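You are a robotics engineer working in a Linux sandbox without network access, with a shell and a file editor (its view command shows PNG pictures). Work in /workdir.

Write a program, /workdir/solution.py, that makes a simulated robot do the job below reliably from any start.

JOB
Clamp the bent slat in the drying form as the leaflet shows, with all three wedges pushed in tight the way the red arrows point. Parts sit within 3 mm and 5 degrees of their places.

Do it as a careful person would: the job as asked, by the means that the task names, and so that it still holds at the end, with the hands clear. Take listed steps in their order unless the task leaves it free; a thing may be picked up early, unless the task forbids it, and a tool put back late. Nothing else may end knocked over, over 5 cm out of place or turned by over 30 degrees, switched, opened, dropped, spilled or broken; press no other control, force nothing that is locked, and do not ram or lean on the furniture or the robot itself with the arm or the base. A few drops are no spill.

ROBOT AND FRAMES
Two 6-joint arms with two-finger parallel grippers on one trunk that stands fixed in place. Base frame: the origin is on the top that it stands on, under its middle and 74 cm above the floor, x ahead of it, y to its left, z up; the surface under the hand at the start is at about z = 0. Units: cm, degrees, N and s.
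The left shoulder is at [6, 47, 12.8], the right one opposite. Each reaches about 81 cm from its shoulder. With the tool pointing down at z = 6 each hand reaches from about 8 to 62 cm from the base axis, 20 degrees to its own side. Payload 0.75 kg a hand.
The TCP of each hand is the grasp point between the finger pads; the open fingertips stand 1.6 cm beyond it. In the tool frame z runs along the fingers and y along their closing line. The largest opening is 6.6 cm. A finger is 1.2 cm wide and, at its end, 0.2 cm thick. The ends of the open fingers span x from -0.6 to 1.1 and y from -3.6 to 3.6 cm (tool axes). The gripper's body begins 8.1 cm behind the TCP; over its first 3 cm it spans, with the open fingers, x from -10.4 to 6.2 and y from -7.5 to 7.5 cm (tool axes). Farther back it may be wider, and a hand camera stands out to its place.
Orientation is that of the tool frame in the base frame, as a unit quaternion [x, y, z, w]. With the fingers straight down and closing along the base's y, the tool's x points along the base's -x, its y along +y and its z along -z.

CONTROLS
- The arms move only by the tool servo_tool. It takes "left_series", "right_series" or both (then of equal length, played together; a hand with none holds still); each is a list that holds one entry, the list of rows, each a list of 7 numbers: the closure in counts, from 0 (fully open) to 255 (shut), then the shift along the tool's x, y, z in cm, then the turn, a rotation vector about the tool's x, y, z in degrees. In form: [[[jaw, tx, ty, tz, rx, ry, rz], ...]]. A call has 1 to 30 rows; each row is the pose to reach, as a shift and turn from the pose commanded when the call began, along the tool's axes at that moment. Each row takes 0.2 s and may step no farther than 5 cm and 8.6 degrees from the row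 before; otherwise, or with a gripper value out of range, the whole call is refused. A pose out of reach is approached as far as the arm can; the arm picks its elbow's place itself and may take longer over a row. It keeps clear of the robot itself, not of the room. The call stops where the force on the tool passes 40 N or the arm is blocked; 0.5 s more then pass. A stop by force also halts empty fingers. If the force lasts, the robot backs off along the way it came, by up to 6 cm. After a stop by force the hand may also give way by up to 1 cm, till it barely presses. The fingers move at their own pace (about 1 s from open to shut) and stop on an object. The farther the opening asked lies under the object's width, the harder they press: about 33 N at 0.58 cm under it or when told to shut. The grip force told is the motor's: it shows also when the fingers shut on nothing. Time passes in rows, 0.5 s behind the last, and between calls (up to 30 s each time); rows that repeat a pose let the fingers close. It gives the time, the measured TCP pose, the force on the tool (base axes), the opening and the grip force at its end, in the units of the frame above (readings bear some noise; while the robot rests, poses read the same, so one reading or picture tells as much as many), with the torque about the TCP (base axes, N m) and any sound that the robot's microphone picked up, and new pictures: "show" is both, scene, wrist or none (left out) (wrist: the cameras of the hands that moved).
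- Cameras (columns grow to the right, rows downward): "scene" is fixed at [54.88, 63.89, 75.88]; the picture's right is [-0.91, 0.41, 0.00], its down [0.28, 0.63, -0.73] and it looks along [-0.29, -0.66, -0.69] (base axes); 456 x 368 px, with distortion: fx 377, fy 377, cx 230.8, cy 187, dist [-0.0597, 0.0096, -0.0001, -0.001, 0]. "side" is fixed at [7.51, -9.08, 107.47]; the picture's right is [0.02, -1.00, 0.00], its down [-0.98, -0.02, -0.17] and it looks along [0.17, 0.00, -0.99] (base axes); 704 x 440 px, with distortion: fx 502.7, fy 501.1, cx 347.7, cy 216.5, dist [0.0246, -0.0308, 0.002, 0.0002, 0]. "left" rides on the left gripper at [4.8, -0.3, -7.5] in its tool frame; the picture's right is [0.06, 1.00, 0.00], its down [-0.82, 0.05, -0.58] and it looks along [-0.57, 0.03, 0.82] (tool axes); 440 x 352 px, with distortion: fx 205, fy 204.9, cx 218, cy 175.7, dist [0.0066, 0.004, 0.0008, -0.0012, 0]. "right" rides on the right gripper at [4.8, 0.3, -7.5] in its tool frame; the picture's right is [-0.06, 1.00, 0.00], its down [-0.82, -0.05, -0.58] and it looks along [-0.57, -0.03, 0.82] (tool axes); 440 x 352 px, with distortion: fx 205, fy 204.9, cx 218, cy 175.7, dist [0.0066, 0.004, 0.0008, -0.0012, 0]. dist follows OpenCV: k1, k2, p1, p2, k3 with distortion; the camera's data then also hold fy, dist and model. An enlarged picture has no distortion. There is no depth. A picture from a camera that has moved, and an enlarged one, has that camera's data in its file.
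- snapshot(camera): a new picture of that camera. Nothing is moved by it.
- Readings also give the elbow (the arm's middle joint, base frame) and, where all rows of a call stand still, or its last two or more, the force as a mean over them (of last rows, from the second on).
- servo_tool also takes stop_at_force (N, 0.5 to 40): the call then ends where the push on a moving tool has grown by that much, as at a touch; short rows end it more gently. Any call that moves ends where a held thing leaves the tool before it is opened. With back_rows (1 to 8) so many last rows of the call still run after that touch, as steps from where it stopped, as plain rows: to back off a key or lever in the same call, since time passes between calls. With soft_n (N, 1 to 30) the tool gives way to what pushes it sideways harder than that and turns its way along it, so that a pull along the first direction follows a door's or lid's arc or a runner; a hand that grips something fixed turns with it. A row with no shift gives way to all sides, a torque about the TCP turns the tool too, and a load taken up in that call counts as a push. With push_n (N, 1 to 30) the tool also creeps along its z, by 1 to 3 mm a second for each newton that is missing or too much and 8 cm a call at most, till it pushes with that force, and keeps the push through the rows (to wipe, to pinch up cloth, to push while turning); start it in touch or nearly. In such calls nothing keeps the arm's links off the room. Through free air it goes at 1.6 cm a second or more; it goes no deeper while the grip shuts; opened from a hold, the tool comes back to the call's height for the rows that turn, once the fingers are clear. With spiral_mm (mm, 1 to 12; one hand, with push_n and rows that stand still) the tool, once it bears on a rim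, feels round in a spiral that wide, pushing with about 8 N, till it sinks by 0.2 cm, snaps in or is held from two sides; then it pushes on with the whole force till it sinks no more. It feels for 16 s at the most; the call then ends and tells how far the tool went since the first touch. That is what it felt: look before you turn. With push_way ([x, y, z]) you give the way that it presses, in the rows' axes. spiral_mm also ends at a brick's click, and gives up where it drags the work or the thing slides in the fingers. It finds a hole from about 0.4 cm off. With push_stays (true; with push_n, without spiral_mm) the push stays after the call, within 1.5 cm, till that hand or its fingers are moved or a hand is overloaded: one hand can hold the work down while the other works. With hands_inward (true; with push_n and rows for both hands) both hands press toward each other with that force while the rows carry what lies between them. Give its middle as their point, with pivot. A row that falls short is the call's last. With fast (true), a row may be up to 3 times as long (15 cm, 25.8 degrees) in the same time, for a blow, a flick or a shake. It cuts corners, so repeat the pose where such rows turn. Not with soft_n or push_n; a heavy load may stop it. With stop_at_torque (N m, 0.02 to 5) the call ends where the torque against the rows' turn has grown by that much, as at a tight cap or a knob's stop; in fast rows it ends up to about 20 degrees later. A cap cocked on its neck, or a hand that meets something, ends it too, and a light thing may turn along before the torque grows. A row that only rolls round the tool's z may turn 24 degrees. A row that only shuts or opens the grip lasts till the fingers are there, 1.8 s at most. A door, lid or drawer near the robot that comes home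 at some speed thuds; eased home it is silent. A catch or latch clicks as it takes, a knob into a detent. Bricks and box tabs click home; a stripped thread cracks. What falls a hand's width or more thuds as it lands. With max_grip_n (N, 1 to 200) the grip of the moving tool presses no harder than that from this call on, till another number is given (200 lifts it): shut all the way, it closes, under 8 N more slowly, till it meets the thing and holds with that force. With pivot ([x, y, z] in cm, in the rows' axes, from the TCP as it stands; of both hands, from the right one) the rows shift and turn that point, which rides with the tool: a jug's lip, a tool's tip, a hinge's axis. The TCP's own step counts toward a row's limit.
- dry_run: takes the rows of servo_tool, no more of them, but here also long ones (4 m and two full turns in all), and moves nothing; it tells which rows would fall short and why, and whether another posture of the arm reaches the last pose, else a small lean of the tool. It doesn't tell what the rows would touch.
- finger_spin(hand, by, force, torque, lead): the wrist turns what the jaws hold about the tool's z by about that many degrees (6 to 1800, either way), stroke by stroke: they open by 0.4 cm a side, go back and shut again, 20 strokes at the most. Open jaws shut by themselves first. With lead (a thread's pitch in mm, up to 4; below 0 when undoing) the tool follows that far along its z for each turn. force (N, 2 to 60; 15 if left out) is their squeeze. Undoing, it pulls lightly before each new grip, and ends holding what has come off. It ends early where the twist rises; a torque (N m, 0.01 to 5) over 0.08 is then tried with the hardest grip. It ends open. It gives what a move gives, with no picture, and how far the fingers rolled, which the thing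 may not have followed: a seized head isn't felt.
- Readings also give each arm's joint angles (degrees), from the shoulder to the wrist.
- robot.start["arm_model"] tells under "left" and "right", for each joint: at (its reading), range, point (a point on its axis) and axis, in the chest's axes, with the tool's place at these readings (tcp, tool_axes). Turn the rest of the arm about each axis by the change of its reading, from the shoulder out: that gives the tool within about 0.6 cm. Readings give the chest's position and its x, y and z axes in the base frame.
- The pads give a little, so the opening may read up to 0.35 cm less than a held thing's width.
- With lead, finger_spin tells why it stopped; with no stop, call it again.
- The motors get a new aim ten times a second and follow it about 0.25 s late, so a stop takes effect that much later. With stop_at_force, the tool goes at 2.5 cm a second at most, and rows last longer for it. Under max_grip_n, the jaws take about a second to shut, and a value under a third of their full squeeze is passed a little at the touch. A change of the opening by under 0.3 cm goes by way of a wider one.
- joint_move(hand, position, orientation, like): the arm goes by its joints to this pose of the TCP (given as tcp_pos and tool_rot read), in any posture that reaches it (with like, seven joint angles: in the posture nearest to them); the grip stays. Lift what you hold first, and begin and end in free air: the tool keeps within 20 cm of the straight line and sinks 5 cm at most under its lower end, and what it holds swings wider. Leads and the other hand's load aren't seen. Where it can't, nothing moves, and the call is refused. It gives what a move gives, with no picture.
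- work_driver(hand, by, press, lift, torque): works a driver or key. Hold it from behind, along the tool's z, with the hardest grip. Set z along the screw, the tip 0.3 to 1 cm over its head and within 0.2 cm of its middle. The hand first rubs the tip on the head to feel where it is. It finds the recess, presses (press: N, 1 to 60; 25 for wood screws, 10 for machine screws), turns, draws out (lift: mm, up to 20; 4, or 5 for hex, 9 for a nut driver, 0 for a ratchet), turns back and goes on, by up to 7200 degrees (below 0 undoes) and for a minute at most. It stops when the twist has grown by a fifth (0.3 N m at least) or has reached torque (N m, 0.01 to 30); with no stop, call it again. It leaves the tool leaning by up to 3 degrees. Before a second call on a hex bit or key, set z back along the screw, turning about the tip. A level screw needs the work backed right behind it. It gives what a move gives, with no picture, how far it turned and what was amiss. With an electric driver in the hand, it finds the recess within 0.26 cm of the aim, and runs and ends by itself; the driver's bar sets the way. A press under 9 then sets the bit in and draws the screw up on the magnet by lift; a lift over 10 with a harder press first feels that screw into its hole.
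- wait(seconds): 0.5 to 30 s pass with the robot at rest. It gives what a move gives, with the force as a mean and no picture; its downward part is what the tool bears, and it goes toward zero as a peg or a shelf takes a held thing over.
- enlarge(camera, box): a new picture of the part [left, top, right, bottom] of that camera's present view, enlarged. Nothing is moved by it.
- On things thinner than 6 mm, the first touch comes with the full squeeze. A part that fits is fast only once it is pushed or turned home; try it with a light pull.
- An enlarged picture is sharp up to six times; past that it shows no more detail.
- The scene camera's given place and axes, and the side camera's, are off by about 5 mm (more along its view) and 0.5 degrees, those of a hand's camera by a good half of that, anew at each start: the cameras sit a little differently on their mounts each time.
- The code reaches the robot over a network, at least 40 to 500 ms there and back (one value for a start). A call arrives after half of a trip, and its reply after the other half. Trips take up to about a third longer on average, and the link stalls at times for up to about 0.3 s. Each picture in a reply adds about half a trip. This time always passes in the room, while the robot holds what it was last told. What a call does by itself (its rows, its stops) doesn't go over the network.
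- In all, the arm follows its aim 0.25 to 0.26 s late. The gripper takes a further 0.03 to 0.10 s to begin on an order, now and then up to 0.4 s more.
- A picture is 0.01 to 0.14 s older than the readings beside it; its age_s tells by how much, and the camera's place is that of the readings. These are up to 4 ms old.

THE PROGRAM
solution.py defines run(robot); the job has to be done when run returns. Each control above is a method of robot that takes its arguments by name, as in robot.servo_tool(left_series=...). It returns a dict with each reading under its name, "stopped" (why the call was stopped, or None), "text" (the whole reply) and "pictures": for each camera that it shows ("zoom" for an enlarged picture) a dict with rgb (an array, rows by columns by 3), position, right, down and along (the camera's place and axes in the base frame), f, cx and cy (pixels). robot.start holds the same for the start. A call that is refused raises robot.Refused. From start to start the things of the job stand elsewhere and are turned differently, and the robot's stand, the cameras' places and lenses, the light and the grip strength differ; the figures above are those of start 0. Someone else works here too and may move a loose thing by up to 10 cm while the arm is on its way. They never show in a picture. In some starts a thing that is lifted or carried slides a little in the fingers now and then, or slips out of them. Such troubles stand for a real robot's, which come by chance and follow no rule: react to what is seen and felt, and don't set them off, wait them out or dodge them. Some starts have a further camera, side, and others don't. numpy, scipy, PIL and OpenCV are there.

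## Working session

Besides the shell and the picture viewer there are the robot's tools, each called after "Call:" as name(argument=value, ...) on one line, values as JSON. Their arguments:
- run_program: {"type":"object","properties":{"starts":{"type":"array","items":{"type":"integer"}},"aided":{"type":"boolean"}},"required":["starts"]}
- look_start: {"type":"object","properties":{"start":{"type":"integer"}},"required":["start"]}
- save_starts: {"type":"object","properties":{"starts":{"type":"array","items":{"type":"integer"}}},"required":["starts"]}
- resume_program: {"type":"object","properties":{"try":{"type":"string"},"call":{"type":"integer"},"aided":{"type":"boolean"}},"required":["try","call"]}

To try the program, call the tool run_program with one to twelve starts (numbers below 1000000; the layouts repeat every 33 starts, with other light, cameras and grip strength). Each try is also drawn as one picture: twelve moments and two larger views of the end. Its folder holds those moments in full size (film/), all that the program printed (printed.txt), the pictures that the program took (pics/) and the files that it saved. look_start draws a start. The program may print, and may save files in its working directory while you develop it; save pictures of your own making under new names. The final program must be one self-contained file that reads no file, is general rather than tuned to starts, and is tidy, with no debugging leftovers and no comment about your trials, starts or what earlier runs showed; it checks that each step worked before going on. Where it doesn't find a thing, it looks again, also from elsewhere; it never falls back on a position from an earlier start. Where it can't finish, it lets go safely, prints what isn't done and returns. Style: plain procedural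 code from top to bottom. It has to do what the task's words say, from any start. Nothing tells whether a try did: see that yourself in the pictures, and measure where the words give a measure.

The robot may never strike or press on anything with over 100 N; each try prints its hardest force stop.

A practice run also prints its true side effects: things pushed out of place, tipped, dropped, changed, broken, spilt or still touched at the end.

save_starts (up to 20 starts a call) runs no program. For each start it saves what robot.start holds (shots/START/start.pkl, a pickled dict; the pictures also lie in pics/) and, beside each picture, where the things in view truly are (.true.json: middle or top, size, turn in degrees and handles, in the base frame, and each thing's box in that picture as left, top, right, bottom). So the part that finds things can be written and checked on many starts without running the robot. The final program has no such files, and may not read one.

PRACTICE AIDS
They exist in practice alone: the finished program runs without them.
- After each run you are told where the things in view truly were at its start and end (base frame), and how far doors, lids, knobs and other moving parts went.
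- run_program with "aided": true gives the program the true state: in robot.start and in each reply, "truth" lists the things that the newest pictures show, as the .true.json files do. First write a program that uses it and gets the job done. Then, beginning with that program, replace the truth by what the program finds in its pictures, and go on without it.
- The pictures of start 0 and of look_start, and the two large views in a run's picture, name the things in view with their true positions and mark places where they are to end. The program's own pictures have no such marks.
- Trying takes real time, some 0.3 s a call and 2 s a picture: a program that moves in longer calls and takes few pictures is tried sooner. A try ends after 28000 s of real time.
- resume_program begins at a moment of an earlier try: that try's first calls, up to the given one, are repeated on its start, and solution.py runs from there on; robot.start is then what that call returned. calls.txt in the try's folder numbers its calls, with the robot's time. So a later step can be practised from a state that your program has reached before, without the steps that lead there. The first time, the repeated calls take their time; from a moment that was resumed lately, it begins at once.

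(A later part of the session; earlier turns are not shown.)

```bash
cd /workdir && cat src/60_handling.py
```

```text
# ---------------------------------------------------------------- keeping track of the parts

SURVEY = {"right": [(16, -20, 29, 70, 15), (18, -24, 29, 130, 5), (25, -33, 30, 30, 12), (24, -52, 30, -20, 10),
                    (38, -46, 30, 0, 0), (42, -32, 30, 0, 0), (38, -17, 29, 10, 0)],
          "left": [(36, 12, 29, -20, 0), (40, 32, 30, 0, 0), (24, 36, 30, -10, 10), (20, 18, 29, -50, 15)]}
LOOK_ALIKES = {"slat": [pose(rot_x(180)), along_arc(2.5), along_arc(-2.5)], "block": [along_arc(2.5), along_arc(-2.5)],
               "dog": [pose(rot_y(180)), shift(0, 0, 1.6), shift(0, 0, -1.6)],
               "wedge": [shift(x, 0, 0) for x in (1.4, -1.4)]
               + [pose(rot_z(180 + k * WEDGE_ANGLE)) for k in (0, 2, -2)]}


def take_over(hand):
    """Gets the other arm out of this one's way."""
    park(OTHER[hand])


def nearest_hands(spot):
    return sorted(SHOULDER, key=lambda hand: norm(tool_pose(hand)[:2, 3] - spot[:2]))


def patch_around(spot, radius):
    return np.c_[circle(spot[:2], radius, 8), np.full(8, spot[2])]


def look_at(points, distance, unlike=(), skip=(), facing=None):
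    hand, tool = plan_look(points, distance, nearest_hands(points.mean(0)), unlike, skip, facing)
    take_over(hand)
    set_jaw(hand, FULL_OPENING)
    travel(hand, tool)
    return look(hand)


def survey(hand):
    take_over(hand)
    set_jaw(hand, FULL_OPENING)
    views = [look_from(hand, pose(pointing_down(yaw, tilt), position)) for *position, yaw, tilt in SURVEY[hand]]
    return [view for view in views if view]


def others_than(thing):
    return [other for other in WORLD["things"]
            if other is not thing and not any(other is held for held in WORLD["held"].values())]


def look_for(thing, radius=14, tries=3):
    """Seeks a part around where it was last known, from one side after another; tells whether it was found."""
    views, spot = [], thing["pose"][:3, 3] * [1, 1, 0]
    spot[2] = support_height(spot) + 1.5
    for _ in range(tries):
        views.append(look_at(patch_around(spot, radius / 2), 36 if thing["kind"] in BANDS else 29,
                             [view["tool"] for view in views], [thing]))
        found = search(views, thing["kind"], 1, spot, radius, others_than(thing), True) if len(views) > 1 else []
        if found and found[0]["trust"] > 0.36:
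            thing.update(found[0])
            return True
    return False


def forget(thing):
    WORLD["things"] = [other for other in WORLD["things"] if other is not thing]


def missing_kinds():
    return [kind for kind, count in NEEDED.items()
            for _ in range(count - sum(thing["kind"] == kind for thing in WORLD["things"]))]


def take_stock(views):
    """Finds the parts that aren't known, with more looks at doubtful ones and for missing ones."""
    spots = [np.array([x, y, 2.0]) for x, y in ((50, -14), (52, -38), (20, -52), (8, -12), (32, -27), (48, 6), (14, 8),
                                                (12, -30), (36, -52), (42, 38), (20, 26), (34, -5))]
    while True:
        doubtful = []
        for kind in dict.fromkeys(missing_kinds()):
            found = search(views, kind, missing_kinds().count(kind), known=WORLD["things"])
            WORLD["things"] += found
            doubtful += [thing for thing in found if thing["trust"] < 0.36]
        for thing in doubtful:
            if not look_for(thing, 5, 2):
                forget(thing)
        missing = [kind for kind in missing_kinds() if kind != "stand"]
        if not missing or not spots:
            return
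        for spot in spots[:6]:
            try:
                views = views + [look_at(patch_around(spot, 5), 27)]
            except Trouble as trouble:
                print("a look was left out:", trouble)
        spots = spots[6:]


def find_again(thing):
    thing["lost"] = False
    if not look_for(thing):
        forget(thing)
        take_stock(survey("right") + survey("left"))


def lies_as_known(views, thing, reach, height_spread=0.15):
    """Refines a part's pose from near views, trying it end for end and slid along too; false where it isn't there."""
    spread = [0.5, 0.5, height_spread, thing["loose"], thing["loose"], 4]
    placed, share = measure(views, thing, spread, reach)
    if share < 0.85:
        other = max((measure(views, {**thing, "pose": thing["pose"] @ change}, spread, reach)
                     for change in LOOK_ALIKES[thing["kind"]]), key=lambda fit: fit[1])
        placed, share = other if other[1] > share + 0.15 else (placed, share)
    merit, area = rate_poses(evidence(views, thing["kind"], (), placed[:3, 3], 15), thing["kind"], placed[None])
    there = share > 0.75 or share > (0.55 if thing["kind"] in BANDS else 0.7) and merit[0] > 0.05 * area[0]
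    if there:
        thing["pose"] = placed
    return there


def corners_of(thing):
    edges = SHAPES[thing["kind"]]["edges"]
    return apply(thing["pose"], edges[::len(edges) // 40, :3])


def with_close_up(view, *things):
    if things[0]["kind"] in BANDS:
        return [view]
    return [look_closely(view, np.vstack([corners_of(thing) for thing in things])) or view]


def align_on_form(view, expected=np.eye(4)):
    """Sets a view's drift by the form that it shows, or else to what is expected, and gives it."""
    view["drift"] = expected
    to_camera, form = inv(camera_pose(view)), form_pose()
    numbers, _, share, found = fit_edges(
        [view], "form", SHAPES["form"]["edges"], lambda trial, _: to_camera @ form @ twist(trial),
        np.zeros(6), np.diag(np.square([0.2, 0.2, 0.12, 0.2, 0.2, 0.3])), 0.45, WORLD["things"])
    if share > 0.72 and found > 25:
        view["drift"] = expected @ form @ twist(numbers) @ inv(form)
    return view["drift"]


# ---------------------------------------------------------------- picking up and putting down

def pick_up(thing, plan):
    """Grips and lifts a part; false where it turns out to lie otherwise than the plan assumes."""
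    hand, grip, kind = plan["hand"], GRIPS[thing["kind"]][plan["grip"]], thing["kind"]
    twin, planned = inv(thing["pose"]) @ plan["from"], thing["pose"]
    high = clear_of(kind, planned, plan["from"] @ grip["pose"], 4)
    take_over(hand)
    set_jaw(hand, FULL_OPENING if room_cost(hand, high, FULL_OPENING, obstacles()) < 1 else plan["opening"])
    travel(hand, high)
    if not lies_as_known(with_close_up(look(hand), thing), thing, 0.9):
        find_again(thing)
        return False
    change = untwist(inv(planned) @ thing["pose"])
    if norm(change[:3]) > 1.5 or norm(change[3:]) > 12:
        return False
    set_jaw(hand, plan["opening"])
    move(hand, clear_of(kind, thing["pose"], thing["pose"] @ twin @ grip["pose"]))
    if not lies_as_known(with_close_up(look(hand), thing), thing, 0.4):
        move(hand, above(tool_pose(hand), 4))
        find_again(thing)
        return False
    tool = thing["pose"] @ twin @ grip["pose"]
    settle(hand, clear_of(kind, thing["pose"], tool), 0.15)
    if feel_down(hand, tool, 0, 0.8, way_out(tool)) > 0.55 or settle(hand, tool, 0.12, tries=3) > 0.5:
        WORLD["shunned"].append((hand, tool))
        thing["lost"] = True
        raise Trouble(f"the fingers don't get round the {kind}")
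    offset = untwist(inv(tool_pose(hand)) @ tool)
    set_jaw(hand, 0)
    thing["pose"] = thing["pose"] @ twin
    thing["in_hand"] = twist(offset * [1, 0, 1, 0, 1, 0]) @ inv(grip["pose"])
    thing.update(width=grip["width"], came_from=thing["pose"])
    WORLD["held"][hand] = thing
    move(hand, above(tool_pose(hand), 3.5), 1.5)
    check_hold(hand)
    return True


def check_hold(hand):
    thing = WORLD["held"][hand]
    if not -0.75 < opening(hand) - thing["width"] < 0.5:
        raise Trouble(f"the {thing['kind']} isn't in the fingers as it should be")


def measure_in_hand(hand):
    """Sees how the part now sits in the fingers, where it may have slid down or swung; gives the view."""
    thing, view = WORLD["held"][hand], look(hand)
    check_hold(hand)
    start, tip = thing["in_hand"], shift(FINGERTIP)
    thing["pose"] = tool_pose(hand) @ start
    views, swing = with_close_up(view, thing), 6 if thing["kind"] in BANDS else 12

    def place(trial, seen):
        return tool_in_camera(seen, WORLD["calibration"]) @ tip @ twist(trial) @ inv(tip) @ start

    edges, covariance = SHAPES[thing["kind"]]["edges"], np.diag(np.square([0.3, 0.06, 0.3, 2, 4, 2]))
    priors = [np.r_[-slide * view["tool"][2, :3], 0, angle, 0]
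              for slide, angle in itertools.product((0, 0.6, 1.2, 1.8), swing * np.arange(-2, 3))]
    fits = [fit_edges(views, thing["kind"], edges, place, prior, covariance, 0.45) for prior in priors]
    numbers, _, share, found = max(fits, key=lambda fit: fit[2] * fit[3] ** 0.5 * (1 - 0.05 * norm(fit[0][:3])))
    if share < 0.68 or found < 15:
        raise Trouble(f"the {thing['kind']} can't be made out in the hand")
    thing["in_hand"] = tip @ twist(numbers) @ inv(tip) @ start
    thing["pose"] = tool_pose(hand) @ thing["in_hand"]
    return view


def tool_for(hand, placed):
    return placed @ inv(WORLD["held"][hand]["in_hand"])


def carry_over(hand, placed, height):
    """Brings the held part over a pose, and corrects for how it sits in the hand and how the form is seen."""
    travel(hand, above(tool_for(hand, placed), height))
    drift = align_on_form(measure_in_hand(hand))
    move(hand, above(tool_for(hand, drift @ placed), height))
    return drift


def lower(hand, placed, tolerance, point=(0, 0, 0), step=1.2):
    """Moves the held part to a pose in free air, exact to a tolerance at one of its points."""
    tool = tool_for(hand, placed)
    if move(hand, tool, step)["stopped"]:
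        raise Trouble(f"the {WORLD['held'][hand]['kind']} met something on its way down")
    settle(hand, tool, tolerance, apply(WORLD["held"][hand]["in_hand"], point), 4)
    check_hold(hand)


def sinks_to(hand, placed, beyond, allowed):
    """Lowers the held part by feel and tells whether it gets there; if it stops early, it may have slid in the hand."""
    if feel_down(hand, tool_for(hand, placed), beyond) < allowed:
        return True
    measure_in_hand(hand)
    return feel_down(hand, tool_for(hand, placed), beyond) < allowed


def touch_down(hand, placed, beyond=0.25):
    """Lowers the held part till it rests, which has to be about at this pose."""
    if not sinks_to(hand, placed, beyond, 0.9):
        raise Trouble(f"the {WORLD['held'][hand]['kind']} comes to rest too high")
    check_hold(hand)


def let_go(hand, placed):
    """Opens the fingers a little and draws them up and off; gives the part, now taken to be at that pose.

    From a leaning band they draw back first, since it rests on the lower finger.
    """
    thing, tool = WORLD["held"].pop(hand), tool_pose(hand)
    thing["pose"], thing["loose"] = placed, 1.0
    set_jaw(hand, thing["width"] + 0.7)
    if abs(tool[2, 1]) > 0.6:
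        thing["pose"] = stood_up(thing["kind"], placed)
        move(hand, above(tool, 0.3, 6), 0.5, False)
        tool = tool_pose(hand)
    height = clearing_height(thing["kind"], placed, tool)
    drive(hand, straight(tool, above(tool, height), 1.2) + straight(above(tool, height), above(tool, height, 4), 2))
    return thing


def put_down(hand, placed):
    """Stands the held part in an open place; gives the part."""
    aim = carry_over(hand, placed, 4.5) @ placed
    lower(hand, above(aim, 1.2), 0.12)
    touch_down(hand, aim)
    return let_go(hand, placed)


def withdraw(hand):
    """Raises a hand that is among the parts."""
    if tool_pose(hand)[2, 3] < 15:
        move(hand, above(tool_pose(hand), 6), 1.2, False)


def empty_hand(hand):
    """Puts back what a hand holds, by feel where its seat in the fingers can't be seen; gives that part."""
    thing = WORLD["held"][hand]
    if opening(hand) > 0.4:
        try:
            withdraw(hand)
            return put_down(hand, thing["came_from"])
        except Trouble as trouble:
            print("the part is put down by feel:", trouble)
    if opening(hand) > 0.4:
        withdraw(hand)
        travel(hand, above(tool_for(hand, thing["came_from"]), 6))
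        feel_down(hand, tool_for(hand, thing["came_from"]), 0.25)
    return let_go(hand, tool_pose(hand) @ thing["in_hand"])


# ---------------------------------------------------------------- pushing

def still_there(thing, stance):
    """A last look at a part from over the place where a push begins."""
    hand, tool = stance
    take_over(hand)
    set_jaw(hand, FULL_OPENING)
    travel(hand, above(tool, clearing_height(thing["kind"], thing["pose"], tool) + 2.5))
    view, seen = look(hand), dict(thing)
    align_on_form(view)
    return lies_as_known([view], seen, 0.5) and norm(seen["pose"][:3, 3] - thing["pose"][:3, 3]) < 0.6


def push(thing, stance, direction, start, end):
    """Pushes with shut fingertips from start to end along a direction, counted from the stance, or till the part
    bears; gives how far they got."""
    hand, tool = stance
    arm = WORLD["arms"][hand]
    behind = shift((start - 0.6) * direction) @ tool
    over = above(behind, clearing_height(thing["kind"], thing["pose"], behind))
    take_over(hand)
    set_jaw(hand, 0)
    travel(hand, over)
    settle(hand, over, 0.2)
    if feel_down(hand, behind, 0, 0.8) > 0.55 or settle(hand, behind, 0.15, tries=3) > 0.6:
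        WORLD["shunned"].append((hand, tool))
        raise Trouble(f"the fingers don't get behind the {thing['kind']}")

    def reached():
        return (apply(tool_pose(hand), FINGERTIP) - apply(tool, FINGERTIP)) @ direction

    for reach in np.arange(end - 0.55, start - 0.5, -0.7)[::-1]:
        move(hand, shift(reach * direction) @ tool, 0.4, False)
        if reached() < reach - 0.6:
            break
    strain = 0
    while reached() < end - 0.015 and strain < 0.6:
        before, step = reached(), np.clip(0.55 * (end - reached()), 0.025, 0.2)
        send(hand, [shift(step * direction) @ arm["command"]] * 2)
        strain += max(step - (reached() - before), 0.01)
    went = reached()
    thing["pose"] = shift(max(went - start, 0) * direction) @ thing["pose"]
    behind = shift((went - 0.6) * direction) @ tool
    move(hand, behind, 1.0, False)
    move(hand, above(behind, 6))
    return went


def shove_clear(thing):
    """Pushes a part that no grip fits round into the open, and finds it there."""
    stance, direction, length = plan_shove(thing)
    if still_there(thing, stance):
        push(thing, stance, direction, 0, length)
    find_again(thing)
```

```bash
cd /workdir && cat src/90_run.py; cat dev/kin4.py dev/kin5.py
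```

```text
# ---------------------------------------------------------------- the job
# Places are given in the form's frame. A station is one hole with its arrow, dog and wedge.
# A wedge has taken up the play when its middle is abreast of its dog; driven on, it only levers the dog out.

STEPS = [("slat", None), ("block", None)] + [(kind, station) for kind in ("dog", "wedge") for station in range(3)]
SET_DOWN_GAP = {"slat": 4.3, "block": 3.1}
TIGHT = -0.08


def place_of(kind, station):
    if kind == "slat":
        return shift(ARC_CENTRE - np.mean(SLAT_RADII), 0, BOARD_TOP + SLAT_HEIGHT / 2)
    if kind == "block":
        return shift(ARC_CENTRE - np.mean(BLOCK_RADII), 0, BOARD_TOP + BLOCK_HEIGHT / 2)
    if kind == "dog":
        return shift(*HOLES[station], BOARD_TOP - PIN_LENGTH + DOG_LENGTH / 2)
    return wedge_place(station, 0, 0)


def wedge_place(station, short, gap):
    """A wedge with one face along the block, that far short of tight and that far off the block."""
    face = station_frame(STATIONS[station], BLOCK_RADII[1] + gap, BOARD_TOP + WEDGE_HEIGHT / 2)
    return face @ shift(0.22 - short, 0.875, 0) @ pose(rot_z(-WEDGE_ANGLE))


def arrow_direction(station):
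    return (form_pose() @ station_frame(STATIONS[station], 0))[:3, 0]


def misplacement(thing, station):
    """A part's shift and turn from its place, in that place's axes."""
    local = inv(form_pose() @ place_of(thing["kind"], station)) @ thing["pose"]
    error = min((untwist(local @ twin) for twin in SYMMETRIES[thing["kind"]]), key=lambda error: norm(error[3:]))
    return error * [1, 1, 1, 1, 1, thing["kind"] != "dog"]


def near_place(thing, station):
    """Whether a part is in its place or only wants a push to get there."""
    x, y, z, *tilt, yaw = misplacement(thing, station)
    if thing["kind"] == "dog":
        return np.hypot(x, y) < 0.4 and -0.9 < z < 0.35 and norm(tilt) < 4.5
    if thing["kind"] == "wedge":
        return -4 < x < 1.2 and abs(y) < 0.7 and abs(z) < 0.5 and norm(tilt) < 7 and abs(yaw) < 12
    return -SET_DOWN_GAP[thing["kind"]] - 1.2 < x < 0.5 and abs(y) < min(0.6 - 0.4 * x, 0.95) and abs(z) < 0.5 \
        and norm(tilt) < 4 and abs(yaw) < 7


def occupant(kind, station, among=None):
    among = WORLD["things"] if among is None else among
    return next((thing for thing in among if thing["kind"] == kind and near_place(thing, station)), None)


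def look_on_form(things, unlike=(), facing=None):
    """Measures parts against the form, the first of which has to be seen; gives the view."""
    kind, corners = things[0]["kind"], np.vstack([corners_of(thing) for thing in things])
    view = look_at(corners, 25 if kind in BANDS else 20, unlike, things, facing)
    align_on_form(view)
    views = with_close_up(view, *things)
    for thing in things:
        thing["loose"] = {"dog": 1.5, "wedge": 0.6}.get(thing["kind"], 0.4)
        thing["seen"] = lies_as_known(views, thing, 0.7, 0.3 if kind == "dog" else 0.06)
    return view


def inspect(thing, station):
    """Looks at a part on the form, if need be from a second side, and gives its misplacement."""
    view = look_on_form([thing])
    if not thing["seen"] or not near_place(thing, station):
        look_on_form([thing], [view["tool"]])
    if not thing["seen"] or not near_place(thing, station):
        thing["lost"] = True
        raise Trouble(f"the {thing['kind']} isn't seen at its place")
    return misplacement(thing, station)


def loose_parts(kind):
    """The parts of a kind that are still to be placed; where some lie on the form, only those."""
    loose = [thing for thing in WORLD["things"]
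             if thing["kind"] == kind and not any(near_place(thing, k) for k in range(3))]
    return [thing for thing in loose if support_height(thing["pose"][:3, 3]) > 1] or loose


def fetch(kind, goal):
    """Picks up the handiest loose part of a kind with a grip that suits the goal; gives hand and goal for that grip."""
    for _ in range(10):
        if not loose_parts(kind):
            raise Trouble(f"no {kind} is found")
        plans = [(plan_carry(thing, goal, False), thing) for thing in loose_parts(kind)]
        if min(plan["cost"] for plan, _ in plans) > 14:
            plans = [(plan_carry(thing, goal), thing) for thing in loose_parts(kind)]
        plan, thing = min(plans, key=lambda entry: entry[0]["cost"])
        if plan["cost"] == np.inf:
            shove_clear(thing)
        elif pick_up(thing, plan):
            if plan["final"]:
                return plan["hand"], plan["to"]
            put_down(plan["hand"], plan["to"])
    raise Trouble(f"the {kind} can't be picked up")


def bring_band(kind):
    """Stands the slat or the block on the board, a little before its place."""
    return put_down(*fetch(kind, form_pose() @ shift(-SET_DOWN_GAP[kind], 0, 0) @ place_of(kind, None)))


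def bring_dog(station):
    """Leads a dog's pin into its hole, feeling round where it meets the rim, and lets it drop home."""
    hand, goal = fetch("dog", form_pose() @ place_of("dog", station))
    drift = carry_over(hand, goal, PIN_LENGTH + 3.5)
    move(hand, above(tool_for(hand, drift @ goal), PIN_LENGTH + 2.0))
    for attempt, (x, y) in enumerate(((0, 0), (0, 0), (0.3, 0), (0, 0.3), (-0.3, 0), (0, -0.3))):
        drift = align_on_form(measure_in_hand(hand), drift)
        aim = shift(x, y, 0) @ drift @ goal
        for height in (1.4, 0.9, 0.5):
            lower(hand, above(aim, PIN_LENGTH + height), 0.12 if attempt else np.inf, (0, 0, -DOG_LENGTH / 2), 0.4)
        if sinks_to(hand, above(aim, 0.7), 0, 0.6):
            measure_in_hand(hand)
            if (WORLD["held"][hand]["pose"] - aim)[2, 3] < PIN_LENGTH - 0.4:
                return let_go(hand, goal)
    raise Trouble("the dog's pin doesn't go into its hole")


def bring_wedge(station):
    """Lowers a wedge beside its dog and slides its thin end in between dog and block."""
    place = form_pose() @ wedge_place(station, 1.7, 0.19)
    hand, goal = fetch("wedge", place)
    entry, thin_end = form_pose() @ wedge_place(station, 4.1, 0.42) @ inv(place) @ goal, (3.2, 0, 0)
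    drift = carry_over(hand, entry, 4.5)
    lower(hand, above(drift @ entry, 3.5), 0.1, thin_end)
    touch_down(hand, above(drift @ entry, 0.35), 0)
    lower(hand, above(drift @ entry, 0.35), 0.12, thin_end)
    lower(hand, above(drift @ goal, 0.25), np.inf, step=0.6)
    touch_down(hand, drift @ goal, 0.1)
    return let_go(hand, goal)


def seat_band(thing):
    """Pushes the slat or the block home against what is behind it; tells whether it had to."""
    point = [-np.ptp(SLAT_RADII if thing["kind"] == "slat" else BLOCK_RADII) / 2, 0,
             1.3 - (SLAT_HEIGHT if thing["kind"] == "slat" else BLOCK_HEIGHT) / 2]
    covered = occupant("block", None) if thing["kind"] == "slat" else any(occupant("wedge", k) for k in range(3))
    home, doubted = form_pose() @ place_of(thing["kind"], None), False
    for rounds in range(5):
        error = inspect(thing, None)
        if error[0] > (-0.4 if occupant("dog", 1) else -0.2):
            thing["pose"] = home
        if covered or thing["pose"] is home:
            return rounds > 0
        spot, direction = apply(thing["pose"], point), form_pose()[:3, 0]
        stance = plan_push(thing, spot, direction, -error[0], nearest_hands(spot))
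        doubted = not doubted and not still_there(thing, stance)
        if not doubted:
            push(thing, stance, direction, 0, 0.3 - error[0])
            thing["pose"] = home
    raise Trouble(f"the {thing['kind']} doesn't go home")


def wedge_excess(wedge, station):
    """How far a wedge stands past tight, measured against its dog from two sides."""
    dog, poses, offsets = occupant("dog", station), [], []
    while dog and len(poses) < 4 and (len(offsets) < 2 or len(offsets) < 3 and np.ptp(offsets) > 0.06):
        poses.append(look_on_form([wedge, dog], poses, bearing(arrow_direction(station)) - 90)["tool"])
        if wedge["seen"] and dog["seen"]:
            foot = apply(dog["pose"], [0, 0, PIN_LENGTH - DOG_LENGTH / 2])
            offsets.append((wedge["pose"][:3, 3] - foot) @ arrow_direction(station))
    if not offsets or not near_place(wedge, station):
        wedge["lost"] = True
        raise Trouble("the wedge can't be measured against its dog")
    return np.median(offsets) - TIGHT


def seat_wedge(wedge, station):
    """Pushes a wedge along its arrow till it is tight, or eases it back from too far; tells whether it had to.

    The first push stops short. Later ones keep its stance and add what the pictures show to be missing.
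    """
    way = 0
    for pushes in range(7):
        excess = wedge_excess(wedge, station)
        if abs(excess) < (0.05 if 0 < pushes < 4 else 0.075):
            return pushes > 0
        direction, length = -np.sign(excess) * arrow_direction(station), abs(excess)
        if way != np.sign(excess):
            spot = apply(wedge["pose"], [np.sign(excess) * 3.2, 0, -0.2])
            stance = plan_push(wedge, spot, direction, length, nearest_hands(spot))
            way, went, length = np.sign(excess), 0, length - 0.3
        went = push(wedge, stance, direction, went, went + length)
    raise Trouble("the wedge doesn't come to be tight")


def see_to(kind, station):
    """Does one step of the leaflet or finds it done; tells whether anything had to be moved."""
    thing = occupant(kind, station)
    fresh = thing is None
    if fresh:
        thing = bring_band(kind) if kind in BANDS else bring_dog(station) if kind == "dog" else bring_wedge(station)
    if kind == "dog":
        thing["pose"] = form_pose() @ place_of(kind, station)
        inspect(thing, station)
        return fresh
    return (seat_band(thing) if kind in BANDS else seat_wedge(thing, station)) or fresh


def recover():
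    """Frees the hands after a trouble and finds the parts whose whereabouts are in doubt."""
    for hand in SHOULDER:
        if hand in WORLD["held"]:
            empty_hand(hand)["lost"] = True
        withdraw(hand)
        WORLD["arms"][hand]["in_step"] = False
    for thing in list(WORLD["things"]):
        if thing.get("lost") and any(thing is other for other in WORLD["things"]):
            find_again(thing)


def begin(robot):
    WORLD.clear()
    arms = {hand: {"command": read_pose(hand, robot.start), "bias": np.zeros(6), "jaw": FULL_OPENING, "in_step": False}
            for hand in SHOULDER}
    WORLD.update(robot=robot, reply=robot.start, arms=arms, things=[], held={}, shunned=[],
                 form_found=False, wall=np.inf, table_colours={hand: [] for hand in SHOULDER},
                 calibration=np.r_[30.0, -5.0, np.zeros(26)], covariance=np.diag(CALIBRATION_SPREAD ** 2))
    WORLD["first_views"] = {hand: make_view(hand, robot.start["pictures"][hand], robot.start) for hand in SHOULDER}


def get_bearings():
    """Calibrates both arms on the form, and finds the leaflet and the parts."""
    views, WORLD["things"] = [], []
    for hand in ("right", "left"):
        take_over(hand)
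        views += calibrate(hand)[:1]
        views += survey(hand)
        if hand == "right":
            WORLD["things"].append(find_leaflet(views))
            WORLD["wall"] = apply(WORLD["things"][0]["pose"], [LEAFLET_DEPTH + 2, 0, 0])[0]
        for view in views:
            if view["hand"] == hand:
                calibrate_on_form(view)
    take_stock(views)


def clear_away():
    """Lets go of what is still held and parks both arms."""
    for hand in sorted(SHOULDER, key=lambda hand: hand not in WORLD["held"]):
        try:
            if hand in WORLD["held"]:
                empty_hand(hand)
            withdraw(hand)
            park(hand)
        except Exception as trouble:
            print(f"the {hand} arm isn't parked:", trouble)


def run(robot):
    """Goes through the leaflet's steps till one whole pass finds every part in its place."""
    begin(robot)
    oriented, left_to_do, troubles = False, list(STEPS), []
    for _ in range(14):
        try:
            recover()
            if not oriented:
                get_bearings()
                oriented = True
            elif set(missing_kinds()) - {"stand"}:
                take_stock(survey("right") + survey("left"))
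            left_to_do, moved = list(STEPS), False
            for step in STEPS:
                moved |= see_to(*step)
                left_to_do.remove(step)
            if not moved:
                break
        except Exception as trouble:
            print("trouble:", trouble)
            troubles.append((str(trouble), len(left_to_do)))
            if troubles.count(troubles[-1]) > 3:
                break
    clear_away()
    if left_to_do:
        names = [kind if station is None else f"{kind} {station + 1}" for kind, station in left_to_do]
        print("not done:", ", ".join(names))
    else:
        print("the slat is clamped")
from kin import *
R['move']=False
layout(28); R['rng']=np.random.default_rng(0)
t=min(loose_parts('wedge'),key=lambda t:norm(t['pose'][:2,3]-[46.6,-11.7]))
for kind,st in STEPS[:7]: [x for x in loose_parts(kind) if x is not t][0]['pose']=form_pose()@place_of(kind,st)
P0=t['pose'].copy(); L=[x for x in WORLD['things'] if x['kind']=='leaflet'][0]; L0=L['pose'].copy()
print('gap to form %.2f leaflet %.2f'%(distance_to(obstacles()[0],corners_of(t)).min(),distance_to(L,corners_of(t),20).min()))
for dx,dl in itertools.product((-0.3,-0.15,0,0.15),(0,-0.7,0.7)):
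    t['pose']=shift(dx,0,0)@P0; L['pose']=shift(dl,0,0)@L0
    p=ways_to_pick(t,obstacles([t])); pl=plan_carry(t,form_pose()@wedge_place(2,1.7,0.19))
    try: s=plan_shove(t); s='shove %d@%.0f'%(s[2],bearing(s[1]))
    except Trouble: s='no shove'
    print(dx,dl,{k[0][0]+str(k[1]):round(v[0],1) for k,v in p.items()},'plan %.1f'%pl['cost'],s,flush=True)
# every part of every layout as the last of its kind, with measuring noise: is there a plan, and how much finger room has it?
from kin import *
R['move']=False
kinds=sys.argv[3].split(',') if len(sys.argv)>3 else ('slat','block','dog','wedge')
for n in range(int(sys.argv[1]),int(sys.argv[2])):
    layout(n); idx=[i for i,t in enumerate(WORLD['things']) if t['kind'] in kinds]
    for i in idx:
        layout(n); rng=np.random.default_rng(n); t=WORLD['things'][i]; kind=t['kind']
        last=max(k for k,s in enumerate(STEPS) if s[0]==kind)
        for k,st in STEPS[:last]:
            c=[x for x in loose_parts(k) if x is not t]
            if c: c[0]['pose']=form_pose()@place_of(k,st)
        goal=form_pose()@(shift(-SET_DOWN_GAP[kind],0,0)@place_of(kind,None) if kind in BANDS else place_of('dog',2) if kind=='dog' else wedge_place(2,1.7,0.19))
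        P0=t['pose'].copy(); L=[x for x in WORLD['things'] if x['kind']=='leaflet'][0]; L0=L['pose'].copy(); res=[]; gaps=[]
        for dx,dy in ((0.25,0),(-0.25,0),(0,0.25),(0,-0.25)):
            t['pose']=shift(dx,dy,0)@P0; L['pose']=shift(-0.5,0,0)@L0
            pl=plan_carry(t,goal)
            if pl['cost']<np.inf:
                b=arm_balls(pl['hand'],pl['from']@GRIPS[kind][pl['grip']]['pose'],pl['opening']); g=balls_clearance(b[b[:,3]==0],obstacles([t])); gaps.append(g)
                res.append('%s%d:%.0f%s g%.2f'%(pl['hand'][0],pl['grip'],pl['cost'],'' if pl['final'] else '*',g))
            else:
                gaps.append(-1)
                try: s=plan_shove(t); res.append('shove%d'%s[2])
                except Trouble: res.append('NONE')
        if min(gaps)<0.35: print(n,kind,P0[:3,3].round(1),'y%.0f'%bearing(P0[:3,0]),' | '.join(res),flush=True)
```

```bash
cd /workdir && cat dev/ed.py dev/build.sh dev/probe.py dev/kin.py; sed -n 575,595p runs/059_start126/calls.txt | cut -c1-260
```

```text
def sub(f,a,b):
    import glob
    f=glob.glob('/workdir/src/%s*'%f)[0] if f.isdigit() else f
    s=open(f).read(); assert s.count(a)==1,(f,a,s.count(a)); open(f,'w').write(s.replace(a,b))
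#!/bin/bash
cd /workdir; cat src/*.py > solution.py
if [ -n "$1" ]; then cat dev/hook.py dev/$1 >> solution.py; fi
cat src/*.py > dev/sol.py; python3 -m py_compile solution.py
def run(robot):
    print(robot.start['text'][:900])
    print(robot.start.get('stopped'))
    for c in ('right', 'scene'):
        r = robot.snapshot(camera=c)
    print([(t['name'], t['centre'], t['yaw'], t['tilt']) for t in r.get('truth', []) if t['name'] == 'wedge'])
# kinematic dry run of the whole planning chain; every part is moved by up to 10 cm when first approached
import sys,time,glob,os,traceback; sys.path.insert(0,'/workdir/dev')
os.environ['OMP_NUM_THREADS']=os.environ['OPENBLAS_NUM_THREADS']='1'
from off import *
cv2.setNumThreads(1)
d,vs=load('039_start2'); FIRST={v['hand']:v for v in vs[:2]}
POSE={}; R={'rng':None,'log':[],'move':True}
def layout(n):
    T={}
    for f in glob.glob(f'/workdir/shots/{n}/pics/*.true.json'):
        for t in json.load(open(f))['things']: T[(t['name'],tuple(t['centre']))]=t
    T=list(T.values()); s=[t for t in T if t['name']=='dog stand'][0]['centre']
    fx,fy={16:(35,-11.5),27:(25,-1.5)}.get(n,(s[0],s[1]+23.5))
    if not any(t['name']=='leaflet' for t in T): T.append({'name':'leaflet','centre':[50.2,-3.6,0] if n==27 else [fx+26,fy,0],'yaw':-90})
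    T=truth_things(T); c=np.zeros(28); c[:2]=fx,fy
    for t in T: t['loose']=0.3; t.pop('t')
    WORLD.update(d['W']); WORLD.update(calibration=c,shunned=[],held={},things=T,first_views=FIRST)
    WORLD['wall']=apply([t for t in T if t['kind']=='leaflet'][0]['pose'],[21.3,0,0])[0]
    WORLD['arms']={h:{'command':parking_pose(h),'jaw':6.6,'bias':np.zeros(6),'in_step':True} for h in SHOULDER}
    for h in SHOULDER: POSE[h]=parking_pose(h)
def send(hand,goals):
    POSE[hand]=WORLD['arms'][hand]['command']=goals[-1]; return {'stopped':None,hand+'_contact_force':[0,0,0]}
def drive(hand,path,free=True):
    if len(path)>9 and R.get('gaps') is not None:
        w=max(S.opening(hand),WORLD['arms'][hand]['jaw']); g=[S.clearance(hand,t,w) for t in [POSE[hand]]+path[::2]+path[-1:]]
        if min(g)<min(g[0],g[-1],0.8)-0.3: R['log'].append('TIGHT%.1f'%min(g))
    return send(hand,path)
S.send=send; S.drive=drive; S.get_in_step=lambda h:None; S.tool_pose=lambda h:POSE[h]
S.opening=lambda h: WORLD['held'][h]['width'] if h in WORLD['held'] else WORLD['arms'][h]['jaw']
S.look=lambda h:{'tool':POSE[h],'hand':h}; S.with_close_up=lambda v,*t:[v]; S.align_on_form=lambda v,e=np.eye(4):np.eye(4)
S.lies_as_known=lambda v,t,*a: 'true' not in t
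def search(views,kind,count,*a,**k):
    t=R['sought']; p=t.pop('true',t['pose']); return [{'pose':shift(*R['rng'].normal(size=2)*0.1,0)@p,'trust':1}]
S.search=search; _lf=S.look_for
def look_for(t,*a): R['sought']=t; return _lf(t,*a)
S.look_for=look_for
def mih(h): t=WORLD['held'][h]; t['pose']=POSE[h]@t['in_hand']; return S.look(h)
S.measure_in_hand=mih
def seat(w,st): w['pose']=form_pose()@place_of('wedge',st); return True
S.seat_wedge=seat
def moved(t):
    r=R['rng']
    for _ in range(200):
        P=shift(rot_z(r.uniform(0,360))[:,0]*r.uniform(4,10))@t['pose']
        if R.get('fall') and t['kind'] not in BANDS: P=set_down(t['kind'],pose(rot_z(r.uniform(0,360))@RESTS[t['kind']][1][0],P[:3,3])[None])[0]
        pts=corners_of({**t,'pose':P})
        if min(distance_to(o,pts+[0,0,.05]).min() for o in obstacles([t]))>0.4 and room_distance(pts+[0,0,1]).min()>0.4 and P[2,3]<4 and abs(pts[:,1]-form_pose()[1,3]).max()<55: return P
    return t['pose']
_pu=S.pick_up
def pick_up(t,plan):
    if R['move'] and not t.get('was'):
        t['was']=True; t['true']=R['to'](t) if R.get('to') else moved(t); R['log'].append('moved%s y%.0f'%(t['true'][:2,3].round(1),bearing(t['true'][:3,0 if abs(t['true'][2,2])>.9 or t['kind']!='dog' else 2])))
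    R['part']=t; R['log'].append('%s%d:%.0f'%(plan['hand'][0],plan['grip'],plan['cost']))
    if 'true' not in t:
        g=GRIPS[t['kind']][plan['grip']]; tool=plan['from']@g['pose']; b=arm_balls(plan['hand'],tool,plan['opening'])
        if balls_clearance(b[b[:,3]==0],obstacles([t]))<R['rng'].uniform(0,0.3) and abs(t['pose'][2,2])>0.9:
            S.take_over(plan['hand']); POSE[plan['hand']]=above(tool,1); WORLD['shunned'].append((plan['hand'],tool)); t['lost']=True; raise Trouble('finger blocked')
    return _pu(t,plan)
S.pick_up=pick_up; _ps=S.plan_shove
def plan_shove(t):
    R['part']=t; r=_ps(t); R['log'].append('shove%d@%.0f'%(r[2],bearing(r[1]))); return r
S.plan_shove=plan_shove
def step(kind,st):
    R['log']=[]; R['part']=None; t0=time.time(); ok=False
    for _ in range(5):
        try: S.recover(); S.see_to(kind,st); ok=True; break
        except Trouble as e: R['log'].append('T(%s|%s)'%(str(e)[:34],','.join(f.name for f in traceback.extract_tb(e.__traceback__)[2:-1][-3:])))
    if not ok:
        t=R['part'] or loose_parts(kind)[0]; t.pop('true',0); t['lost']=False; t['pose']=form_pose()@place_of(kind,st); WORLD['held']={}
        for h in SHOULDER: POSE[h]=parking_pose(h)
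    return ok,'%s%s %s %.0fs'%(kind,st,' '.join(R['log']),time.time()-t0)
if __name__=='__main__':
    mode=sys.argv[3] if len(sys.argv)>3 else 'move'; R['move']=mode!='still'; R['fall']=mode=='fall'; R['gaps']=1
    for seed in range(int(sys.argv[1]),int(sys.argv[2])):
        R['rng']=np.random.default_rng(seed); layout(seed%33)
        for kind,st in STEPS:
            ok,text=step(kind,st); print('ok  ' if ok else 'FAIL',seed,text,flush=True)
575 886.4 s servo_tool
576 887.5 s servo_tool
577 888.6 s servo_tool
578 889.7 s servo_tool
579 890.8 s servo_tool
580 892.0 s servo_tool
581 893.1 s servo_tool
582 895.3 s servo_tool
583 896.4 s servo_tool
584 897.4 s servo_tool
585 899.5 s servo_tool
586 901.4 s servo_tool
587 902.4 s joint_move
588 906.9 s servo_tool
589 907.1 s snapshot
590 907.5 s enlarge
591 909.1 s servo_tool
592 910.6 s servo_tool
593 910.8 s snapshot
594 911.2 s enlarge
595 913.6 s servo_tool
```

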